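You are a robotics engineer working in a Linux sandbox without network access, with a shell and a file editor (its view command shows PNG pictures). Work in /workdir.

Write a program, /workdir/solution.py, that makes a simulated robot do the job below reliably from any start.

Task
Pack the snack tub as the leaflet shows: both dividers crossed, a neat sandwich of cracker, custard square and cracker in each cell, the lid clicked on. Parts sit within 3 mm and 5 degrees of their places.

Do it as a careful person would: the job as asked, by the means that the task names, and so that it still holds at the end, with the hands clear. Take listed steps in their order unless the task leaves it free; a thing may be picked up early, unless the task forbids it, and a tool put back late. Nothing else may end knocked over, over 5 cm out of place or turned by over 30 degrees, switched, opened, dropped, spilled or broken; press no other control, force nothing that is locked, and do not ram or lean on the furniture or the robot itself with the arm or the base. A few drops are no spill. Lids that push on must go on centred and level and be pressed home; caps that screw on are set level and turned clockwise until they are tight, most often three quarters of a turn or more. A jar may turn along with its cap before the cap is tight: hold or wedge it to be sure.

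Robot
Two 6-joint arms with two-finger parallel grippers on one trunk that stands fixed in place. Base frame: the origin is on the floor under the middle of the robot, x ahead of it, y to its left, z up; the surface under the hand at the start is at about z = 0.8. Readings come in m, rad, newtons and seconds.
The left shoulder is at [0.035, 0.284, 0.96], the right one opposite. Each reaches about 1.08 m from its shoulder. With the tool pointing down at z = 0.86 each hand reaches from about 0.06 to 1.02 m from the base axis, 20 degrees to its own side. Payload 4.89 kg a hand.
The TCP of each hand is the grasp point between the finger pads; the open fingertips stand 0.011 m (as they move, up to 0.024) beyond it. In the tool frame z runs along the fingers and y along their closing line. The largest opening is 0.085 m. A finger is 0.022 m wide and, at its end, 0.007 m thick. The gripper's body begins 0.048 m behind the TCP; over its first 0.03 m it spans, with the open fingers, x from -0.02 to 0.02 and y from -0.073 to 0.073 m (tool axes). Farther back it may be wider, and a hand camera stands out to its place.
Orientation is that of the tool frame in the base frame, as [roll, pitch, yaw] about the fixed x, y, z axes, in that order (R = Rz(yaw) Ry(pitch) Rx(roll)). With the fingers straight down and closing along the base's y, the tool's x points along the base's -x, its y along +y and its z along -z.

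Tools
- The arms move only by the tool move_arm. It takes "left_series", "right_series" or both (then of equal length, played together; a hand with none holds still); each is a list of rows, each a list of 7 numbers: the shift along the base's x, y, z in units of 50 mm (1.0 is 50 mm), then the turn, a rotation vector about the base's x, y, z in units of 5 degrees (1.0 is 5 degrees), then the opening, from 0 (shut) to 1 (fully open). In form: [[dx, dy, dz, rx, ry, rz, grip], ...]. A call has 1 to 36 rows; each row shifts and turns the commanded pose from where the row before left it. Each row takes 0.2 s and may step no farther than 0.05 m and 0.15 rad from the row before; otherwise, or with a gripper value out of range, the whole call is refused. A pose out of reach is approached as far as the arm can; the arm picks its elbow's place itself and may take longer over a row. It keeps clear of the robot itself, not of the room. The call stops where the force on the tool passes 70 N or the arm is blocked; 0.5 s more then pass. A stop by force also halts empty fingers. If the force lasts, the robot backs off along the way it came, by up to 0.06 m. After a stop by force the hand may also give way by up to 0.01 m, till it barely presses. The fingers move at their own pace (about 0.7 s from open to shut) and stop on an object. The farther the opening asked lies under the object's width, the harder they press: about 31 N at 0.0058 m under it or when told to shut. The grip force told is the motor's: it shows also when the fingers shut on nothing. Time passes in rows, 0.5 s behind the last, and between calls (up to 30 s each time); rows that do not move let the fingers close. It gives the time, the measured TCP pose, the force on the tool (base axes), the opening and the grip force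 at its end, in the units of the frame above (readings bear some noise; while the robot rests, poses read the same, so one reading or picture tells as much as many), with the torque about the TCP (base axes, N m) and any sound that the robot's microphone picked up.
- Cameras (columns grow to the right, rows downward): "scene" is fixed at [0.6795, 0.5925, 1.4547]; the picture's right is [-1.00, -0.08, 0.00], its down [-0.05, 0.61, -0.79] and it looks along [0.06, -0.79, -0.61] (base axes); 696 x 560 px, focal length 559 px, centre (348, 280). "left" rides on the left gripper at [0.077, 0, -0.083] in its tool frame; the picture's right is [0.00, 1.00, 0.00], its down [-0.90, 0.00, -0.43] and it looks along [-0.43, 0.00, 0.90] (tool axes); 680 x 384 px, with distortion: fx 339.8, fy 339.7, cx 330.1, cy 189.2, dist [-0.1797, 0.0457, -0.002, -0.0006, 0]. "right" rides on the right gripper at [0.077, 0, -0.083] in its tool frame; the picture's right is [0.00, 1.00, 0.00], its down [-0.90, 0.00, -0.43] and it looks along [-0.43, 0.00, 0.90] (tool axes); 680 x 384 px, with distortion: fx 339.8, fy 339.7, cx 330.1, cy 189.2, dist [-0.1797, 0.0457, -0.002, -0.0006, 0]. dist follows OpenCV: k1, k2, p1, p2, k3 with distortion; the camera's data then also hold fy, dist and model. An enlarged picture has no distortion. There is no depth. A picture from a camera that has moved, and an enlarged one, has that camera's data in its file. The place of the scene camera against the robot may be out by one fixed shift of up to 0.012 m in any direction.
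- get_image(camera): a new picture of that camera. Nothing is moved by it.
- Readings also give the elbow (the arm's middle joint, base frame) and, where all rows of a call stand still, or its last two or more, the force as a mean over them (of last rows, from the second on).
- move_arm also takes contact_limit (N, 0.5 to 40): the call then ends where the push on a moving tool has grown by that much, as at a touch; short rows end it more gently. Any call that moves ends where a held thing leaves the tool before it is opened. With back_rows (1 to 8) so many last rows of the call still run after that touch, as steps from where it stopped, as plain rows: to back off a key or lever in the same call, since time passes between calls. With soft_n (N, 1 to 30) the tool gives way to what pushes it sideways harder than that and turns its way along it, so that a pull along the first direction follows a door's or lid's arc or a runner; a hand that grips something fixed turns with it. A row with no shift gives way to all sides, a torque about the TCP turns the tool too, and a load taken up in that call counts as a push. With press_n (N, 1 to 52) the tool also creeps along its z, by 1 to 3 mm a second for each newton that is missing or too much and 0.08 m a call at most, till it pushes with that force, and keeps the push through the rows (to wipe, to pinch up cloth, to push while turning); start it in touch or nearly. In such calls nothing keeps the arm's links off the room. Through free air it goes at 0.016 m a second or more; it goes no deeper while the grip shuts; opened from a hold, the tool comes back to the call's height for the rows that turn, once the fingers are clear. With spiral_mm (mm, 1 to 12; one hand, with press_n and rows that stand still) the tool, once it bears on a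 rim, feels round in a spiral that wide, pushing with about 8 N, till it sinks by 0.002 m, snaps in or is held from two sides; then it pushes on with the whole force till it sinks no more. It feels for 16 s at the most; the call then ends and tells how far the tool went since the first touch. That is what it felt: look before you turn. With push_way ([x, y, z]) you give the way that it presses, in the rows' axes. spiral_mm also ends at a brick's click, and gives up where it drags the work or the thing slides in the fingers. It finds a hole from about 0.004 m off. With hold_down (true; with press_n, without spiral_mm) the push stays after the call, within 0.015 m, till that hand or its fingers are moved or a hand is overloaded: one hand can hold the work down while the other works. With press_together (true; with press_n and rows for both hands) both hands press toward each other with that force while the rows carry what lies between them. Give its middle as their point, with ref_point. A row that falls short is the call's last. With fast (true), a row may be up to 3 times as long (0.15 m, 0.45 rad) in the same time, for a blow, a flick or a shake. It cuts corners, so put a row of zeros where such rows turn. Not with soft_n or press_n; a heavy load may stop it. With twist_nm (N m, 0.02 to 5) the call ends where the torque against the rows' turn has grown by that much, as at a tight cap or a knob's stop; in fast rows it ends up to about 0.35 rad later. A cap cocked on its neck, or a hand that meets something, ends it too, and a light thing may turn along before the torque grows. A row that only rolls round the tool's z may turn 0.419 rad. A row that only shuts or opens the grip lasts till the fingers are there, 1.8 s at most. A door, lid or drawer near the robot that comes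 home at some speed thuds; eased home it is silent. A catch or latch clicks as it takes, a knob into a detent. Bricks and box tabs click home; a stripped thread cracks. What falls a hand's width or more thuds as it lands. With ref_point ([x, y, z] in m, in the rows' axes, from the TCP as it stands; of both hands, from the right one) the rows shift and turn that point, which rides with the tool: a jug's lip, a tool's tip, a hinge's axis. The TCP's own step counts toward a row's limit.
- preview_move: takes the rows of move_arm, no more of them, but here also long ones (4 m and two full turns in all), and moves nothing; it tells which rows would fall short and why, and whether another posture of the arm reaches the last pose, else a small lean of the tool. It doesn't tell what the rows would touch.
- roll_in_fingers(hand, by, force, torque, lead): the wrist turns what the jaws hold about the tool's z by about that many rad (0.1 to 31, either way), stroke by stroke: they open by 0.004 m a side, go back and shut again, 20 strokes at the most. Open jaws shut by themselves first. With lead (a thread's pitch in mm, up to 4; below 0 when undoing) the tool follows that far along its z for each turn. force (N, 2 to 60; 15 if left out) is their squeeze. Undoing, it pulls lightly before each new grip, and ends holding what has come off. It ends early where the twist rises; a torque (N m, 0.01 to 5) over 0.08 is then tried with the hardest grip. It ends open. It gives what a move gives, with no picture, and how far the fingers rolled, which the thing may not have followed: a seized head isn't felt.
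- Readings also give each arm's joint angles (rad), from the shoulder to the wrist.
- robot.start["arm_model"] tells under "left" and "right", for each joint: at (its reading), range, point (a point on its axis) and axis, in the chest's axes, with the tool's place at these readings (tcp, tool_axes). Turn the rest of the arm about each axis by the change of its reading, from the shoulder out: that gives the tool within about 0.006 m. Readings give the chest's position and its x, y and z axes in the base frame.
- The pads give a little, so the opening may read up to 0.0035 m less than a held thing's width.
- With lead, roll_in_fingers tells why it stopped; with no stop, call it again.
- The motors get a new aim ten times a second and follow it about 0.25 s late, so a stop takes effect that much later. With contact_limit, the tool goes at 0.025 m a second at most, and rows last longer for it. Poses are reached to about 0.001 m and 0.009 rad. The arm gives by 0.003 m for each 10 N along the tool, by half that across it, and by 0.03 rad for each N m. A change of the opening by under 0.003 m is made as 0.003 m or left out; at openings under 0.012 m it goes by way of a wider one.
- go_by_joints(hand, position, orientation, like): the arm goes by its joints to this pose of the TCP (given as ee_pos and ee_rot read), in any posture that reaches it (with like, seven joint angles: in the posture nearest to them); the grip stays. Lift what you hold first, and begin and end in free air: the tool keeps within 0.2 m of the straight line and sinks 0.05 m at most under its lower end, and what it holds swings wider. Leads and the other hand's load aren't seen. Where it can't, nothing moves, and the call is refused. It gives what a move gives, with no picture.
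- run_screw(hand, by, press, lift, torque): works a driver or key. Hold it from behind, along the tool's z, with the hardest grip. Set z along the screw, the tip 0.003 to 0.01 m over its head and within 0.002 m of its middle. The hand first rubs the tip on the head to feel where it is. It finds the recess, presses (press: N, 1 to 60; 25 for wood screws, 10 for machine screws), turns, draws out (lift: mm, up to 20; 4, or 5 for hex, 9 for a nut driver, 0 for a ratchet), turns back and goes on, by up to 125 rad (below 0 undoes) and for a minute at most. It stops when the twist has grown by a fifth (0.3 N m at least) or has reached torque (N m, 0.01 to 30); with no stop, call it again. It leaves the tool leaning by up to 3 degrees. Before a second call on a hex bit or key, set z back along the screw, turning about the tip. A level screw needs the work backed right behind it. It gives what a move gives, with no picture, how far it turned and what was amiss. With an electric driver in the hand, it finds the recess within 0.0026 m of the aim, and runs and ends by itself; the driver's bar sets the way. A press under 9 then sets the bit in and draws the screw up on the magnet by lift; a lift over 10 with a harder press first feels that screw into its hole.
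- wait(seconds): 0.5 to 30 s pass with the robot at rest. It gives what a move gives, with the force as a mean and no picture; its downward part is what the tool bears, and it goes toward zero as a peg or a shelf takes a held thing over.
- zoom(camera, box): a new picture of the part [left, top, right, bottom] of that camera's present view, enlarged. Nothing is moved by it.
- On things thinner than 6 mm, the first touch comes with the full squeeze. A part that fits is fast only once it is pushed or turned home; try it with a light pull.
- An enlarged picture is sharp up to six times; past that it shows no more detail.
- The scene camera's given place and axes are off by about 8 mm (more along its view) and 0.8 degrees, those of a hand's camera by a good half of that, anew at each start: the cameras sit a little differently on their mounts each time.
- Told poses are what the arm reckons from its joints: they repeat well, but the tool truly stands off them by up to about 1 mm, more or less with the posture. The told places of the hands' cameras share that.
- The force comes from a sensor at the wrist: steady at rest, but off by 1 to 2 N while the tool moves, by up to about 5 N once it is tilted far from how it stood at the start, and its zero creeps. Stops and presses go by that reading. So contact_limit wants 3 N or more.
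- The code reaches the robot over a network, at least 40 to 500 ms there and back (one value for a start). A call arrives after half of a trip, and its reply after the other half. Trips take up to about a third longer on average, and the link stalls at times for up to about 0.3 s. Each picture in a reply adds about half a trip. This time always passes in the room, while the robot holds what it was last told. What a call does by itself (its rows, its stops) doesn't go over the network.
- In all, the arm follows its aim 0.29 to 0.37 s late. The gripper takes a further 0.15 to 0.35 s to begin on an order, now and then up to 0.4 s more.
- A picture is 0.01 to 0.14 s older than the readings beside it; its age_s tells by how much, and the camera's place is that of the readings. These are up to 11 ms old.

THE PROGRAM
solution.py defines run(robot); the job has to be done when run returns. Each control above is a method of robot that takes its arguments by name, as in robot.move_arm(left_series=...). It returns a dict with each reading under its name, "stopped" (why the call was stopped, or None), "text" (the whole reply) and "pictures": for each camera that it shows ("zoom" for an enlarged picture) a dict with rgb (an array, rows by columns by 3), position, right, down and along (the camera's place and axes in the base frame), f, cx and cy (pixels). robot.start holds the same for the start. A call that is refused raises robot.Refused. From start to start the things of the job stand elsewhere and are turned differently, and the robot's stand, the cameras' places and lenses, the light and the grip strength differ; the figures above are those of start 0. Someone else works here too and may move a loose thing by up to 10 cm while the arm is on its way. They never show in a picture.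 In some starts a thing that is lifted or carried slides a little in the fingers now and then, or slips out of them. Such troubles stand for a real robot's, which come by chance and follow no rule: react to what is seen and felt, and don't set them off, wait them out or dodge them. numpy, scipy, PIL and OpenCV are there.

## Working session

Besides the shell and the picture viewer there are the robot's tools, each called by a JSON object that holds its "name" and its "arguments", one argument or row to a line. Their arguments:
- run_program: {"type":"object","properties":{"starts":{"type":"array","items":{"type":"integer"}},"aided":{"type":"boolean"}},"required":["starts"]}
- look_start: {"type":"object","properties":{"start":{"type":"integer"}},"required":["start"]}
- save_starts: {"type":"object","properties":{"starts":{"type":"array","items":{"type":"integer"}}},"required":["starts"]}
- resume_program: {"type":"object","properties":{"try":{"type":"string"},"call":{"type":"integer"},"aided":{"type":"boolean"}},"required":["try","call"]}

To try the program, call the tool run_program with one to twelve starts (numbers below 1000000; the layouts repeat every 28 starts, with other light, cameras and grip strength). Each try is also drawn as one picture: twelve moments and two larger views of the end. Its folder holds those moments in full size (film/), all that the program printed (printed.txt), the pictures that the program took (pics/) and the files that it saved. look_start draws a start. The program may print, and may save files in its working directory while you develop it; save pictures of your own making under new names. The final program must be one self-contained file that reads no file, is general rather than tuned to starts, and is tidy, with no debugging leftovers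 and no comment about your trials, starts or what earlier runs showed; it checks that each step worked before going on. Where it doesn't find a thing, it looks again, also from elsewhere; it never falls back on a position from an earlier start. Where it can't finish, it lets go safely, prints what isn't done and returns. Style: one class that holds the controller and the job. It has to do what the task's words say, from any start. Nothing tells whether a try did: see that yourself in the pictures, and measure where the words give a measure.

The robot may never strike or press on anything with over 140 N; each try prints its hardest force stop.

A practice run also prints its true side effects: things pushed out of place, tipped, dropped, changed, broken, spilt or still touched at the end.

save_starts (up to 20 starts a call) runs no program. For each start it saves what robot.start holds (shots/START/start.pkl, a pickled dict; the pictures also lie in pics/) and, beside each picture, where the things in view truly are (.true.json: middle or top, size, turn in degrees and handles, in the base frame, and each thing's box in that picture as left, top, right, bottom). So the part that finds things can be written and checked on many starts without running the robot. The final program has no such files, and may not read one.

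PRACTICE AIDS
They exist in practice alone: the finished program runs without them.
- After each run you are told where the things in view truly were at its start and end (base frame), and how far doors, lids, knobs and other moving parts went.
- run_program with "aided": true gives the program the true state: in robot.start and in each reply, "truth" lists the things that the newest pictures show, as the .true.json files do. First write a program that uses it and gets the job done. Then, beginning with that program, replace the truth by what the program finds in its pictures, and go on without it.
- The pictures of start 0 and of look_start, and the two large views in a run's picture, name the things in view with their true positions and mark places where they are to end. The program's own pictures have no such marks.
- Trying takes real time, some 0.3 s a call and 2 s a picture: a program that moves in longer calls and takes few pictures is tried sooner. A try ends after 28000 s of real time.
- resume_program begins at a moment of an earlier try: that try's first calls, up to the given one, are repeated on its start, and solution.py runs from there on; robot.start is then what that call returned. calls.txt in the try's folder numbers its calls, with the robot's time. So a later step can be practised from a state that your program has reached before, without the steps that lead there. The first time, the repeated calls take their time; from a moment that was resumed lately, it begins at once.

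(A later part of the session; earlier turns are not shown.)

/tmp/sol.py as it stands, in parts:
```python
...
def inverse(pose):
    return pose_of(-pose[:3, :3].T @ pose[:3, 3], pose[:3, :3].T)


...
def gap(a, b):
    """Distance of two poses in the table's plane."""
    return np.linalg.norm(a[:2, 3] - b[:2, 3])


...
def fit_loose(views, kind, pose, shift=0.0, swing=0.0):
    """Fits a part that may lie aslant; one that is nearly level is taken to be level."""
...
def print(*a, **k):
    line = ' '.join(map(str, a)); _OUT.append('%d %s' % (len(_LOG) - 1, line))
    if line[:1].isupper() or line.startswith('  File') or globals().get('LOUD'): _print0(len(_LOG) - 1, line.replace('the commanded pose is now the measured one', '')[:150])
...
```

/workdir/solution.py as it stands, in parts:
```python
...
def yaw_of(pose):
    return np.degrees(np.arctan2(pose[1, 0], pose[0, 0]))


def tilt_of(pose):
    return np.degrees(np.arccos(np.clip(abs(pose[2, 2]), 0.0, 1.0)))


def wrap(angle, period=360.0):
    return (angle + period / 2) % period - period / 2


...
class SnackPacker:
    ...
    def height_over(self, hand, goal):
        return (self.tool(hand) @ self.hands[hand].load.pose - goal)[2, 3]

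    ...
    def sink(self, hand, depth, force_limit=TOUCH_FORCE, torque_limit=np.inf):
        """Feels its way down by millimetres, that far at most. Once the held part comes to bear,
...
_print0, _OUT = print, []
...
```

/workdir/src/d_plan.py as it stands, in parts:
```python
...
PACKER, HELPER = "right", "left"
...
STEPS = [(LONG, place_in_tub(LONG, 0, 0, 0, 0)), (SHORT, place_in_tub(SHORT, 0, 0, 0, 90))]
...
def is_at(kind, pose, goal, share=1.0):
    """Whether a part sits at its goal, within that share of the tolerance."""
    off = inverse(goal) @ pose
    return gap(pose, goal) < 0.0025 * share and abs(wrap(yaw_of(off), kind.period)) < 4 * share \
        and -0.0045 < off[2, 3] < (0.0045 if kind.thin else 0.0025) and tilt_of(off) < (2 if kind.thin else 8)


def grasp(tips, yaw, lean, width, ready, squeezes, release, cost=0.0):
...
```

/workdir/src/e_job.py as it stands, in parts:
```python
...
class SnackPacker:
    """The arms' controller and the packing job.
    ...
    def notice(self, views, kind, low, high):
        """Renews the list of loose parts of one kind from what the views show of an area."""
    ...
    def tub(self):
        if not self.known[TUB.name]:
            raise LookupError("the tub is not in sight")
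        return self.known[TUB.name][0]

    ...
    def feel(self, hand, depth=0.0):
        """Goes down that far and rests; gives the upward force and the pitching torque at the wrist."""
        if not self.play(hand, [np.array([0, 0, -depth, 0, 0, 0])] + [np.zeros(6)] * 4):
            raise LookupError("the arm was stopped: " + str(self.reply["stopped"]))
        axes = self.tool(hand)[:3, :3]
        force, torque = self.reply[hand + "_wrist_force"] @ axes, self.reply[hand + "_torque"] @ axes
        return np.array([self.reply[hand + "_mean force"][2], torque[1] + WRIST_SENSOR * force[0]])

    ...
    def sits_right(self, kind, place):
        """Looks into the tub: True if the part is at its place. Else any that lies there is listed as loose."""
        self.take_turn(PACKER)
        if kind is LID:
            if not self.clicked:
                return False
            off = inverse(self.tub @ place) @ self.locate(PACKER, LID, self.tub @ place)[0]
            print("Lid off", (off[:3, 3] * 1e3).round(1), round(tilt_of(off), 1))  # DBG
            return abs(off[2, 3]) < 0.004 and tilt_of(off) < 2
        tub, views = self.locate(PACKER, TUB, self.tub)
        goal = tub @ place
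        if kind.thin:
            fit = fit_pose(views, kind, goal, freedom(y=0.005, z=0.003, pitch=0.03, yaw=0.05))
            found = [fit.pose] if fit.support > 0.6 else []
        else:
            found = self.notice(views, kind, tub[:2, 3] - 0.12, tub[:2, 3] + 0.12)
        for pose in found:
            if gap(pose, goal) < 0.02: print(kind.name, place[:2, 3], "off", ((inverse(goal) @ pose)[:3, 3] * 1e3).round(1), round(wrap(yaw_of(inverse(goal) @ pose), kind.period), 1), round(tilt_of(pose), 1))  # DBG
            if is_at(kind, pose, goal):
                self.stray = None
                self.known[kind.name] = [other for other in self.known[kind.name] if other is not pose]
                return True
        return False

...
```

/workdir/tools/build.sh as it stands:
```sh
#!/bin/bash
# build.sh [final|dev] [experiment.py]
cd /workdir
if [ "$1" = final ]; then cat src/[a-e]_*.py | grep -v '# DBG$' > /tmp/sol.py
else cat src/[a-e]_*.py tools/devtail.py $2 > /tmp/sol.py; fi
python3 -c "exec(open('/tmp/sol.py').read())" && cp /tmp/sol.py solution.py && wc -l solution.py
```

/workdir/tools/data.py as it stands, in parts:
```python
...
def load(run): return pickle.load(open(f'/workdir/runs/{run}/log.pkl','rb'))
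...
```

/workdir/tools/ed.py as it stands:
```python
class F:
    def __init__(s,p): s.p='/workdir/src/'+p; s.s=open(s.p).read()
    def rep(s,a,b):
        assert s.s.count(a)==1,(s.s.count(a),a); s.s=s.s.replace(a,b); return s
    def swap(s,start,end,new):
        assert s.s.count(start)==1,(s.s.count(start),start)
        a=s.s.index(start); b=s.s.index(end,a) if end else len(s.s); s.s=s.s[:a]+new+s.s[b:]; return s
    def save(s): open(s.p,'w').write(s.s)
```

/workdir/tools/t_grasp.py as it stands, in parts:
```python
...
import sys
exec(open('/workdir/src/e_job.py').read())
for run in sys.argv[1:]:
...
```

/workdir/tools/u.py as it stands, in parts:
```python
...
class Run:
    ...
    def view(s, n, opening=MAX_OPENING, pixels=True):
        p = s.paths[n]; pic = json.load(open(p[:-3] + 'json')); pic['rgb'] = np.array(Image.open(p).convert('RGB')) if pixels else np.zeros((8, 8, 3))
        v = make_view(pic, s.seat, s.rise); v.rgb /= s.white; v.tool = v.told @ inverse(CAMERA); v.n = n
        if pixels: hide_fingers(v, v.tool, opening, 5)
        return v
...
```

```bash
cd /workdir/tools; cat u.py t_checks.py t_meas.py t_end.py | cut -c1-220
```

```text
"""helpers for unaided runs: recalibrate from the saved pictures"""
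import glob, json, sys, os, pickle, numpy as np, cv2
from PIL import Image
exec(open(os.environ.get('SOL', '/workdir/solution.py')).read())
num = lambda p: int(p.split('/')[-1].split('_')[0])
class Run:
    def __init__(s, name):
        s.dir = f'/workdir/runs/{name}/pics/'; s.paths = {num(p): p for p in sorted(glob.glob(s.dir + '*_right.png'), key=num) if num(p) > 0}; s.ids = list(s.paths)
        s.seat, s.rise, s.white = np.eye(4), 0.0, 1.0; cache = f'/tmp/cal_{name}.pkl'
        if not os.path.exists(cache):
            cal = [s.view(n) for n in s.ids[:11]]; white = table_colour(cal[:2])
            middle = apply(cal[2].pose, [0, 0, 0.20]); middle[2] = CRACKER.top
            solved = solve_seat(cal[2:] + cal[:2], middle); h = solved.points[abs(solved.points[:, 2] - CRACKER.top) < 0.006, 2]
            pickle.dump((solved.seat, CRACKER.top - np.median(h), white), open(cache, 'wb'))
        s.seat, s.rise, s.white = pickle.load(open(cache, 'rb'))
    def view(s, n, opening=MAX_OPENING, pixels=True):
        p = s.paths[n]; pic = json.load(open(p[:-3] + 'json')); pic['rgb'] = np.array(Image.open(p).convert('RGB')) if pixels else np.zeros((8, 8, 3))
        v = make_view(pic, s.seat, s.rise); v.rgb /= s.white; v.tool = v.told @ inverse(CAMERA); v.n = n
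        if pixels: hide_fingers(v, v.tool, opening, 5)
        return v
    def listing(s, a, b):
        for n in s.ids:
            if a <= n <= b:
                v = s.view(n, pixels=False); t = v.tool; aim = apply(v.pose, [0, 0, (0.82 - v.pose[2, 3]) / v.pose[2, 2]])
                print(n, t[:3, 3].round(4), 'yaw %.0f tilt %.0f aim' % (tool_yaw(t), tilt_of(t)), aim[:2].round(3))
    def sheet(s, ids, cols=4, w=476):
        ims = []
        for n in ids:
            im = np.array(Image.open(s.paths[n]).convert('RGB').resize((w, w * 384 // 680))); cv2.putText(im, f"#{n}", (4, 18), 0, 0.6, (255, 0, 0), 2); ims.append(im)
        ims += [0 * ims[0]] * (-len(ims) % cols)
        Image.fromarray(np.vstack([np.hstack(ims[i:i + cols]) for i in range(0, len(ims), cols)])).save('/workdir/view/a.png')
"""collect the check views of the unaided runs, with what lies at each place"""
exec(open('u.py').read())
from multiprocessing import Pool
TUBS = {'052_start59': (.907, -.133, -89), '052_start61': (.896, -.24, -86), '052_start64': (.845, -.096, -80), '052_start67': (.848, -.248, -82), '052_start68': (.884, -.198, 97),
        '052_start69': (.901, -.272, -88), '052_start70': (.857, -.228, 166), '052_start71': (.881, -.138, -91), '052_start72': (.861, -.203, -91), '052_start73': (.876, -.185, -87),
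        '053_start56': (.893, -.204, 91), '053_start57': (.798, -.016, -92), '053_start58': (.89, -.089, -81), '053_start60': (.855, -.124, -90), '053_start62': (.85, -.095, -75),
        '053_start63': (.899, -.182, -88), '053_start65': (.833, -.233, -88), '053_start66': (.867, -.166, -93), '053_start74': (.881, -.228, -87), '053_start101': (.884, -.177, -77)}
def one(name):
    x, y, yaw = TUBS[name]; r = Run(name); ids = r.ids
    tub = max(turns_of(flat_pose(x, y, 0.823, yaw), 180), key=lambda p: p[0, 1])
    aims = [apply(r.view(n, pixels=False).told, [0, 0, 0.24]) for n in ids]
    pairs = [i for i in range(len(ids) - 1) if abs(aims[i][2] - 0.823) < 0.006 and np.linalg.norm(aims[i] - aims[i + 1]) < 0.02 and np.linalg.norm(aims[i][:2] - [x, y]) < 0.02
             and abs(tool_yaw(r.view(ids[i], pixels=False).tool) - tool_yaw(r.view(ids[i + 1], pixels=False).tool)) > 30]
    out, k, used = [], 2, -5
    for i in pairs:
        if i <= used + 1 or k > 13: continue
        used = i; V = [r.view(n) for n in ids[i:i + 2]]; fit = fit_pose(V, TUB, tub, LEVEL, 0.006, 2)
        if fit.support < 0.5: continue
        for v in V: v.screens = [(kd, fit.pose @ pl) for kd, pl in STEPS[:2]]
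        kind, place = STEPS[k]; goal = fit.pose @ place
        f = fit_loose(V, kind, goal, 0.004, 5); off = inverse(goal) @ f.pose
        top = apply(goal, plane_grid((-.026, -.026), (.026, .026), .002, kind.size[2] / 2))
        H = np.concatenate([sample(hues(cv2.GaussianBlur(v.rgb, (0, 0), 1.0)), project(v, top)).reshape(-1, 2) for v in V])
        there = f.support > 0.7 and abs(off[2, 3]) < 0.003 and (np.median(H[:, 0]) > 0.025) == (kind is CRACKER)
        score = max([sc for sc, p in propose(V, kind, kind.top, goal[:2, 3] - 0.03, goal[:2, 3] + 0.03, 0.05)] + [0])
        out.append(dict(run=name, ids=ids[i:i + 2], tub=fit.pose, k=k, there=there, off=off, support=f.support, strength=f.strength, score=score, H=np.percentile(H, [10, 50, 90], axis=0)))
        k += there
    return out
if __name__ == '__main__':
    with Pool(2) as p: R = p.map(one, TUBS, 1)
    pickle.dump(R, open('/tmp/checks.pkl', 'wb'))
    for rows in R:
        T = [q for q in rows if q['there']]; C = [q for q in T if STEPS[q['k']][0] is CRACKER]; U = [q for q in T if STEPS[q['k']][0] is CUSTARD]
        print(rows[0]['run'][4:], 'n', len(T), 'max %.1f mm' % max(np.linalg.norm(q['off'][:2, 3]) * 1e3 for q in T), '| crk score %.2f' % min(q['score'] for q in C), min(C, key=lambda q: q['score'])['H'].T.round(2).toli
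              '| cus %.2f' % min(q['score'] for q in U) if U else '', min(U, key=lambda q: q['score'])['H'].T.round(2).tolist() if U else '', '| str %.2f' % min(q['strength'] for q in T))
"""calibrate from a run's saved pictures, then measure every food part in the last check views before it is covered"""
import glob, json, sys, io, contextlib, numpy as np, cv2
from PIL import Image
exec(open('/workdir/solution.py').read())
with contextlib.redirect_stdout(io.StringIO()):
    from t_end import E
num = lambda p: int(p.split('/')[-1].split('_')[0])
def view_of(path, seat=np.eye(4), rise=0.0, white=1.0, pixels=True):
    pic = json.load(open(path[:-3] + 'json'))
    pic['rgb'] = np.array(Image.open(path).convert('RGB')) if pixels else np.zeros((8, 8, 3))
    v = make_view(pic, seat, rise); v.rgb /= white
    if pixels: hide_fingers(v, v.told @ inverse(CAMERA), MAX_OPENING, 8)
    return v
tiles = []
for s, text in E.items():
    x, y, yaw = map(float, text.split(";")[0].split()[1:])
    paths = sorted(glob.glob(f'../runs/052_start{s}/pics/*_right.png'), key=num)
    paths = [p for p in paths if num(p) > 0]
    cal = [view_of(p) for p in paths[:11]]
    white = table_colour(cal[:2])
    c = cal[2]; middle = apply(c.pose, [0, 0, 0.20]); middle[2] = CRACKER.top
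    solved = solve_seat(cal[2:] + cal[:2], middle)
    h = solved.points[abs(solved.points[:, 2] - CRACKER.top) < 0.006, 2]; rise = CRACKER.top - np.median(h)
    # pairs of check views: consecutive pictures that both aim at the tub from 0.24 m
    aims = [apply(view_of(p, pixels=False).pose, [0, 0, 0.24]) for p in paths]
    pairs = [i for i in range(len(paths) - 1) if abs(aims[i][2] - 0.823) < 0.008 and np.linalg.norm(aims[i] - aims[i + 1]) < 0.02 and np.linalg.norm(aims[i][:2] - [x, y]) < 0.03]
    res = {}; tub = flat_pose(x, y, 0.823, yaw); best = None
    for i in pairs[::-1]:
        V = [view_of(p, solved.seat, rise, white) for p in paths[i:i + 2]]
        fit = fit_pose(V, TUB, tub, LEVEL, 0.006, 2)
        if fit.support < 0.6: continue
        for v in V: v.screens = [(k, fit.pose @ pl) for k, pl in STEPS[:2]]
        for k, (kind, place) in list(enumerate(STEPS))[2:14]:
            if k in res or (k < 10 and k + 4 not in res): continue
            goal = fit.pose @ place
            f = fit_loose(V, kind, goal, 0.004, 5); off = inverse(goal) @ f.pose
            alike = np.mean([sample(likeness(v, kind), project(v, apply(goal, plane_grid((-.02, -.02), (.02, .02), .004, kind.size[2] / 2)))).mean() for v in V])
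            if f.support > 0.7 and abs(off[2, 3]) < 0.0025 and alike > 0.5:
                res[k] = (gap(f.pose, goal) * 1e3, abs(wrap(yaw_of(off), 90)))
                if k == 13 and best is None: best = V[0], fit.pose
        if len(res) == 12: break
    A = np.array(list(res.values()))
    print(s, "n=%d max %.1f mm %.1f deg |" % (len(res), *A.max(0)), " ".join("%.1f" % res[k][0] if k in res else "-" for k in range(2, 14)), flush=True)
import numpy as np
E = {
59: "T .907 -.133 -89; c .872 -.182 .823 -88; c .872 -.181 .807 -88; c .869 -.085 .807 -88; u .872 -.182 .815 -179; L .907 -.133 .852 -89",
61: "T .896 -.24 -86; c .864 -.291 .823 4; c .929 -.189 .823 -86; u .929 -.189 .815 4; c .864 -.291 .807 -86; c .929 -.188 .807 -86; u .865 -.291 .815 94; L .896 -.24 .852 -86",
64: "T .845 -.096 -80; d .844 -.095 .819 9; c .817 -.15 .823 -80; c .802 -.055 .823 -80; c .817 -.15 .807 -80; u .801 -.054 .815 -81; c .802 -.054 .807 -80; u .818 -.15 .815 10; L .845 -.096 .852 -81",
67: "T .848 -.248 -82; c .819 -.3 .823 -82; u .891 -.291 .815 -82; c .819 -.301 .807 -82; c .89 -.291 .807 -82; u .82 -.3 .815 8; L .848 -.248 .852 -82",
68: "T .884 -.198 97; d .884 -.199 .819 -83; d .884 -.199 .819 7; c .842 -.155 .823 -83; u .844 -.154 .815 -173; u .915 -.146 .815 97; c .843 -.154 .807 -83; c .915 -.146 .807 -83; L .884 -.198 .852 -83",
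69: "T .901 -.272 -88; c .866 -.322 .823 -89; c .862 -.226 .823 -88; c .935 -.224 .823 -88; c .938 -.319 .807 -88; c .867 -.322 .807 -88; c .935 -.222 .807 -88; u .867 -.323 .815 -88; L .901 -.272 .852 -88",
70: "T .857 -.228 166; c .895 -.274 .823 -14; c .895 -.276 .807 -105; c .912 -.204 .807 -14; u .914 -.203 .815 -14; c .819 -.181 .807 -14; u .896 -.274 .815 -104; L .857 -.228 .852 166",
71: "T .881 -.138 -91; d .882 -.138 .819 -91; d .881 -.138 .819 -1; c .846 -.089 .823 -91; u .917 -.187 .815 -91; c .843 -.186 .807 -91; u .846 -.089 .815 -90; c .917 -.186 .807 -91; c .846 -.089 .807 -90; u .845 -.185 .
72: "T .861 -.203 -91; c .826 -.154 .823 -91; u .898 -.156 .815 179; c .826 -.154 .807 -91; c .895 -.252 .807 -91; c .825 -.251 .807 -91; c .899 -.156 .807 -91; u .826 -.155 .815 89; L .861 -.203 .852 -91",
73: "T .876 -.185 -87; d .876 -.185 .819 -87; d .875 -.185 .819 3; c .837 -.138 .823 -86; u .842 -.235 .815 93; c .915 -.231 .823 -86; c .91 -.135 .823 -86; c .837 -.139 .807 -87; u .909 -.135 .815 -176; c .909 -.135 .80
}
for s, text in E.items():
    rows = [r.split() for r in text.split(";")]
    x, y, yaw = map(float, rows[0][1:]); a = np.radians(yaw); R = np.array([[np.cos(a), np.sin(a)], [-np.sin(a), np.cos(a)]])
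    out = []
    for k, *v in rows[1:]:
        px, py, pz, pyaw = map(float, v); l = R @ [px - x, py - y]
        e = np.linalg.norm(abs(l) - [0.0485, 0.036] if k in "cu" else l) * 1e3
        out.append((e, abs((pyaw - yaw + 45) % 90 - 45), k))
    print(s, len(out), "parts  max %.1f mm  %.0f deg |" % (max(o[0] for o in out), max(o[1] for o in out)), " ".join("%s%.1f" % (o[2], o[0]) for o in out))
```

```bash
cd /workdir/tools; ./build.sh final; cat > /tmp/t_last.py <<'EOF'
exec(open('u.py').read())
from multiprocessing import Pool
R = pickle.load(open('/tmp/checks.pkl', 'rb'))
def one(rows):
    r = Run(rows[0]['run']); T, Fa = [], []
    for q in rows:
        if not q['there']: continue
        V = [r.view(n) for n in q['ids']]; tub = q['tub']
        for v in V: v.screens = [(kd, tub @ pl) for kd, pl in STEPS[:2]]
        for k in (q['k'], q['k'] + 1, q['k'] + 4):
            if k > 13: continue
            kind, place = STEPS[k]; goal = tub @ place
            f = fit_loose(V, kind, goal, 0.004, 5); off = inverse(goal) @ f.pose
            (T if k == q['k'] else Fa).append((round(f.strength, 2), round(f.support, 2), bool(is_at(kind, f.pose, goal)), k, round(off[2, 3] * 1e3, 1), round(gap(f.pose, goal) * 1e3, 1)))
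    return rows[0]['run'], T, Fa
with Pool(2) as p:
    for name, T, Fa in p.map(one, R, 1):
        near = [f for f in Fa if f[2]]; high = [f for f in Fa if f[4] > -6]
        print(name[4:], 'true min', min(T)[:4], 'n<.7', sum(t[0] < .7 for t in T), '| false at-goal', len(near), max(near)[:4] if near else '', '| strongest high', max(high) if high else '')
EOF
time python3 /tmp/t_last.py 2>&1 | sed 's/np.float[0-9]*//g'
```

```text
1913 solution.py
start59 true min ((0.75), (0.94), True, np.int64(8)) n<.7 0 | false at-goal 2 ((0.03), (0.12), True, np.int64(5)) | strongest high ((0.06), (0.26), False, np.int64(4), (-4.7), (4.1))
start61 true min ((0.73), (0.8), True, np.int64(6)) n<.7 0 | false at-goal 2 ((0.0), (0.0), True, np.int64(5)) | strongest high ((0.64), (0.87), False, np.int64(7), (-5.9), (0.8))
start64 true min ((0.69), (0.76), True, np.int64(6)) n<.7 1 | false at-goal 1 ((0.0), (0.0), True, np.int64(3)) | strongest high ((0.02), (0.08), False, np.int64(4), (-4.8), (14.1))
start67 true min ((0.71), (0.78), True, np.int64(6)) n<.7 0 | false at-goal 3 ((0.0), (0.0), True, np.int64(5)) | strongest high ((0.64), (0.88), False, np.int64(9), (-4.8), (1.1))
start68 true min ((0.7), (0.75), True, np.int64(6)) n<.7 0 | false at-goal 3 ((0.0), (0.01), True, np.int64(3)) | strongest high ((0.0), (0.01), True, np.int64(3), (0.0), (1.4))
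start69 true min ((0.72), (0.79), True, np.int64(6)) n<.7 0 | false at-goal 3 ((0.0), (0.0), True, np.int64(5)) | strongest high ((0.0), (0.0), True, np.int64(5), (0.0), (0.0))
start70 true min ((0.7), (0.75), True, np.int64(7)) n<.7 0 | false at-goal 3 ((0.0), (0.0), True, np.int64(5)) | strongest high ((0.0), (0.0), True, np.int64(5), (0.0), (0.0))
start71 true min ((0.7), (0.76), True, np.int64(6)) n<.7 0 | false at-goal 2 ((0.01), (0.03), True, np.int64(4)) | strongest high ((0.01), (0.03), True, np.int64(4), (-0.0), (0.5))
start72 true min ((0.69), (0.75), True, np.int64(6)) n<.7 2 | false at-goal 3 ((0.0), (0.0), True, np.int64(5)) | strongest high ((0.0), (0.0), True, np.int64(5), (0.0), (0.0))
start73 true min ((0.69), (0.76), True, np.int64(6)) n<.7 1 | false at-goal 2 ((0.0), (0.0), True, np.int64(5)) | strongest high ((0.0), (0.01), False, np.int64(4), (-0.0), (5.1))
start56 true min ((0.74), (0.85), True, np.int64(6)) n<.7 0 | false at-goal 3 ((0.0), (0.0), True, np.int64(5)) | strongest high ((0.67), (0.87), False, np.int64(7), (-5.2), (1.7))
start57 true min ((0.69), (0.75), True, np.int64(6)) n<.7 1 | false at-goal 0  | strongest high ((0.02), (0.08), False, np.int64(3), (-0.4), (6.3))
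start58 true min ((0.74), (0.74), True, np.int64(11)) n<.7 0 | false at-goal 1 ((0.03), (0.12), True, np.int64(5)) | strongest high ((0.8), (0.82), False, np.int64(12), (-5.8), (1.0))
start60 true min ((0.69), (0.76), True, np.int64(6)) n<.7 1 | false at-goal 3 ((0.0), (0.0), True, np.int64(5)) | strongest high ((0.0), (0.0), True, np.int64(5), (0.0), (0.0))
start62 true min ((0.99), (1.0), True, np.int64(2)) n<.7 0 | false at-goal 1 ((0.0), (0.0), True, np.int64(3)) | strongest high ((0.0), (0.0), True, np.int64(3), (0.0), (0.0))
start63 true min ((0.77), (0.85), True, np.int64(7)) n<.7 0 | false at-goal 2 ((0.0), (0.0), True, np.int64(5)) | strongest high ((0.01), (0.03), False, np.int64(4), (-0.9), (4.4))
start65 true min ((0.7), (0.75), True, np.int64(6)) n<.7 0 | false at-goal 2 ((0.0), (0.0), True, np.int64(5)) | strongest high ((0.0), (0.0), True, np.int64(5), (0.0), (0.0))
start66 true min ((0.68), (0.76), True, np.int64(6)) n<.7 1 | false at-goal 3 ((0.0), (0.0), True, np.int64(5)) | strongest high ((0.0), (0.0), True, np.int64(5), (0.0), (0.0))
start74 true min ((0.7), (0.75), True, np.int64(6)) n<.7 0 | false at-goal 2 ((0.0), (0.01), True, np.int64(5)) | strongest high ((0.01), (0.03), False, np.int64(4), (-0.2), (5.0))
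start101 true min ((0.63), (0.71), True, np.int64(6)) n<.7 1 | false at-goal 9 ((0.98), (0.99), True, np.int64(12)) | strongest high ((0.98), (0.99), True, np.int64(12), (0.4), (0.6))
real	0m18.456s
user	0m33.817s
sys	0m0.438s
```

```bash
cd /workdir/tools; cat >> /tmp/t_last.py <<'EOF'
Z = {k: [] for k in (0, 1, 2)}
for rows in R:
    for q in rows:
        if q['there']: Z[(q['k'] - 2) // 4].append(q['off'][2, 3] * 1e3)
for k in Z: print('layer', k, len(Z[k]), np.percentile(Z[k], [0, 5, 50, 95, 100]).round(1))
for q in R[-1]: print(q['ids'], q['k'], q['there'], round(q['support'], 2), round(q['off'][2, 3] * 1e3, 1), q['H'][1].round(2))
EOF
python3 /tmp/t_last.py 2>&1 | tail -n +21 | sed 's/np.float[0-9]*//g'
```

```text
layer 0 77 [-2.1 -1.6 -0.3  1.   1.5]
layer 1 76 [-2.1 -1.   0.1  1.4  2.2]
layer 2 74 [-2.1 -1.7 -0.6  0.3  0.7]
[148, 151] 2 False 0.0 0.0 [-0.08 -0.2 ]
[153, 155] 2 False 0.0 0.0 [-0.08 -0.2 ]
[292, 294] 2 False 0.01 -0.0 [-0.08 -0.2 ]
[430, 432] 2 False 0.01 0.1 [-0.09 -0.2 ]
[467, 469] 2 True 1.0 -0.2 [0.11 0.41]
[502, 505] 3 True 0.99 0.5 [0.11 0.4 ]
[543, 545] 4 True 1.0 0.5 [0.11 0.41]
[580, 582] 5 True 1.0 1.3 [0.11 0.41]
[622, 624] 6 False 0.7 0.7 [-0.04  0.27]
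[661, 663] 6 False 0.66 -0.7 [-0.04  0.27]
[702, 704] 6 True 0.71 0.5 [-0.04  0.27]
[743, 745] 7 True 0.83 0.6 [-0.05  0.27]
[784, 786] 8 True 0.88 1.1 [-0.04  0.28]
[825, 827] 9 True 0.96 0.6 [-0.04  0.29]
[872, 874] 10 True 0.89 -0.5 [0.11 0.39]
[915, 917] 11 True 0.91 0.2 [0.1  0.38]
```

```bash
cd /workdir/tools; cat > /tmp/e3.py <<'EOF'
from ed import F
F('d_plan.py').rep('''    off = inverse(goal) @ pose
    return gap(pose, goal) < 0.0025 * share and abs(wrap(yaw_of(off), kind.period)) < 4 * share \\
        and -0.0045 < off[2, 3] < (0.0045 if kind.thin else 0.0025) and tilt_of(off) < (2 if kind.thin else 8)
''', '''    off = inverse(goal) @ pose
    low, high, slant = (-0.0045, 0.0045, 2) if kind.thin else (-0.0035, 0.0025, 8)
    return (gap(pose, goal) < 0.0025 * share and abs(wrap(yaw_of(off), kind.period)) < 4 * share
            and low < off[2, 3] < high and tilt_of(off) < slant)
''').save()
F('e_job.py').rep('''            found = self.notice(views, kind, tub[:2, 3] - 0.12, tub[:2, 3] + 0.12)
        for pose in found:
''', '''            found = self.notice(views, kind, tub[:2, 3] - 0.12, tub[:2, 3] + 0.12)
            if all(gap(pose, goal) > 0.03 for pose in found):
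                # In deep shade the colour says little; a clear outline at just the right height will do.
                fit = fit_loose(views, kind, goal, 0.004, 5)
                found = [fit.pose] if fit.strength > 0.6 and abs(fit.pose - goal)[2, 3] < 0.0025 else []
        for pose in found:
''').save()
EOF
PYTHONPATH=.:$PYTHONPATH python3 /tmp/e3.py
cat > /tmp/x.py <<'EOF'

def experiment(robot):
    job = SnackPacker(robot); arm = job.hands[PACKER]; arm.opening = 0.0
    job.feel(PACKER, -0.003)
    _print0("nothing")
EOF
./build.sh final; awk 'length > 120' ../solution.py | wc -l; python3 -m pyflakes ../solution.py 2>&1 | head; diff final_v2.py ../solution.py
```

```text
1918 solution.py
0
python3.13: No module named pyflakes
257c257
<                (0.09, 0.37), (0.065, 0.16), (0.3, 0.9, -1))
---
>                (0.11, 0.40), (0.08, 0.16), (0.3, 0.9, -1))
775,776c775,777
<     return gap(pose, goal) < 0.0025 * share and abs(wrap(yaw_of(off), kind.period)) < 4 * share \
<         and -0.0045 < off[2, 3] < (0.0045 if kind.thin else 0.0025) and tilt_of(off) < (2 if kind.thin else 8)
---
>     low, high, slant = (-0.0045, 0.0045, 2) if kind.thin else (-0.0035, 0.0025, 8)
>     return (gap(pose, goal) < 0.0025 * share and abs(wrap(yaw_of(off), kind.period)) < 4 * share
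>             and low < off[2, 3] < high and tilt_of(off) < slant)
844,850c845,854
< def next_offset(misses):
<     """The likeliest sideways offset of a groove, given the offsets at which it was missed."""
<     offsets = np.linspace(-0.004, 0.004, 81)
<     belief = np.exp(-0.5 * (offsets / 0.0013) ** 2)
<     for miss in misses:
<         belief *= 1 - 0.9 * np.exp(-0.5 * ((offsets - miss) / 0.0007) ** 4)
<     return offsets[belief.argmax()]
---
> def likeliest_grooves(misses):
>     """The likeliest sideways offsets of a divider's two grooves. Each miss tells the offsets
>     at which the divider's ends stood, and which of them were felt to catch."""
>     middle, skew = plane_grid((-0.004, -0.002), (0.004, 0.002), 0.0001, 0.0).reshape(-1, 3)[:, :2].T
>     grooves = np.column_stack([middle + skew, middle - skew])
>     belief = np.exp(-0.5 * ((middle / 0.0011) ** 2 + (skew / 0.0007) ** 2))
>     for offsets, caught in misses:
>         fits = np.exp(-0.5 * ((grooves - offsets) / 0.0007) ** 4)
>         belief *= np.where(caught, 1 - 0.9 * fits, 0.5 + 0.5 * fits).prod(1)
>     return grooves[belief.argmax()]
1457,1458c1461,1462
<         aim, misses, nudges = np.zeros(3), {1: [], -1: []}, iter(np.diff([(0, 0, 0)] + NUDGES, axis=0))
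<         for _ in NUDGES:
---
>         aim, misses, nudges = np.zeros(3), [], iter(np.diff([(0, 0, 0)] + NUDGES, axis=0))
>         for _ in range(8 if thin else len(NUDGES)):
1465c1469
<             ends = (1, -1) if abs(torque) < 0.03 * force else (-1,) if torque > 0 else (1,)
---
>             caught = np.array([torque, -torque]) < 0.03 * max(force, 0.0)
1467,1471c1471,1475
<                 for end in ends:
<                     misses[end].append(apply(inverse(goal) @ self.tool(hand) @ load.pose, [end * half, 0, 0])[1])
<                     aim[end] = next_offset(misses[end])
<             elif thin and height > RIB_HEIGHT and len(ends) == 1:
<                 aim[0] -= 0.0005 * ends[0]
---
>                 ends = apply(inverse(goal) @ self.tool(hand) @ load.pose, [[half, 0, 0], [-half, 0, 0]])
>                 misses.append((ends[:, 1], caught))
>                 aim[1:] = likeliest_grooves(misses)
>             elif thin and height > RIB_HEIGHT and not caught.all():
>                 aim[0] += 0.0005 * np.sign(torque)
1474,1475c1478
<             aside = flat_pose(aim[0], (aim[1] + aim[-1]) / 2, height + 0.003,
<                               np.degrees((aim[1] - aim[-1]) / (2 * half)))
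---
>             aside = flat_pose(aim[0], aim[1:].mean(), height + 0.003, np.degrees((aim[1] - aim[2]) / (2 * half)))
1503c1506
<             self.work_in(hand, goal, 0.004)
---
>             self.work_in(hand, goal, 0.0055)
1780,1785c1783,1794
<         """Works the divider into its grooves and pushes it down to the floor."""
<         self.carry(hand, self.tub @ place)
<         self.gauge_divider(hand, self.tub @ place)
<         self.line_up(hand, place)
<         goal = self.tub @ place
<         if not self.work_in(hand, goal, RIB_HEIGHT - 0.006 if kind is LONG else 0.010):
---
>         """Works the divider into its grooves and pushes it down to the floor. Feeling for the
>         grooves may shift the light tub, so after some misses it is measured anew."""
>         for _ in range(4):
>             self.carry(hand, self.tub @ place)
>             self.gauge_divider(hand, self.tub @ place)
>             self.line_up(hand, place)
>             goal = self.tub @ place
>             if self.work_in(hand, goal, RIB_HEIGHT - 0.006 if kind is LONG else 0.010):
>                 break
>             self.lift_clear(hand, TRAVEL_Z + 0.015, 0.004)
>             self.locate(hand, TUB, self.tub)
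>         else:
1845a1855,1858
>             if all(gap(pose, goal) > 0.03 for pose in found):
>                 # In deep shade the colour says little; a clear outline at just the right height will do.
>                 fit = fit_loose(views, kind, goal, 0.004, 5)
>                 found = [fit.pose] if fit.strength > 0.6 and abs(fit.pose - goal)[2, 3] < 0.0025 else []
```

```bash
cd /workdir/tools; cp ../solution.py final_v3.py; cat > /tmp/x.py <<'EOF'

_work0, _seen = SnackPacker.work_in, set()
def _work(self, hand, goal, low_enough):
    kind = self.hands[hand].load.kind
    if kind.thin and kind.name not in _seen:
        _seen.add(kind.name); self.sink(hand, self.height_over(hand, goal) - 0.024); print("Branch test", kind.name)
        return False
    return _work0(self, hand, goal, low_enough)
SnackPacker.work_in = _work
EOF
./build.sh dev /tmp/x.py
```

```text
1990 solution.py
```

{"name": "run_program", "arguments": {
  "starts": [62]
}}

```text
start 62: the program ran to its end; ended at 2214 s after 1208 calls; force stops 0; side effects: none; picture: runs/061_start62/film.png
truly, at the start (base frame, m): snack tub middle [0.864, -0.09, 0.823], turned -90.0 degrees; long divider middle [0.923, -0.32, 0.823], turned -63.0 degrees; short divider middle [0.873, -0.345, 0.823], turned -63.0 degrees; plain cracker middle [0.65, 0.273, 0.817], turned -92.0 degrees; plain cracker middle [0.719, 0.268, 0.817], turned -92.0 degrees; custard square middle [0.73, -0.154, 0.813], turned -33.0 degrees; plain cracker middle [0.644, 0.183, 0.817], turned -95.0 degrees; plain cracker middle [0.714, 0.179, 0.817], turned -96.0 degrees; custard square middle [0.739, -0.329, 0.813], turned 28.0 degrees; plain cracker middle [0.638, 0.093, 0.817], turned -94.0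 degrees; plain cracker middle [0.708, 0.089, 0.817], turned -96.0 degrees; custard square middle [0.615, -0.196, 0.812], turned -174.0 degrees; plain cracker middle [0.632, 0.003, 0.817], turned -91.0 degrees; plain cracker middle [0.702, -0.001, 0.817], turned -93.0 degrees; custard square middle [0.654, -0.276, 0.813], turned -92.0 degrees; snack tub lid middle [0.866, 0.201, 0.814], turned -93.0 degrees
truly, at the end (base frame, m): snack tub middle [0.85, -0.095, 0.823], turned -75.0 degrees; short divider middle [0.849, -0.095, 0.819], turned 15.0 degrees; plain cracker middle [0.804, -0.057, 0.823], turned -75.0 degrees; custard square middle [0.802, -0.057, 0.815], turned -165.0 degrees; plain cracker middle [0.802, -0.057, 0.807], turned -75.0 degrees; snack tub lid middle [0.85, -0.095, 0.852], turned -75.0 degrees; custard board middle [0.688, -0.23, 0.804], turned -90.0 degrees
188 Branch test long divider
389 Branch test short divider
627 Looking again: the arm was stopped: stopped in row 14 (right hand): the held thing left the tool; .
755 Looking again: the custard square has moved.
898 Looking again: the arm was stopped: stopped in row 7 (right hand): the held thing left the tool; .
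1207 Lid off [0.7 1.6 1.7] 0.0
1208 The tub is packed and its lid is on.
```

```bash
cd /workdir/tools; ./build.sh final; cmp ../solution.py final_v3.py && echo same; grep -c "DBG\|truth\|pickle\|open(" ../solution.py
```

```text
1918 solution.py
same
0
```

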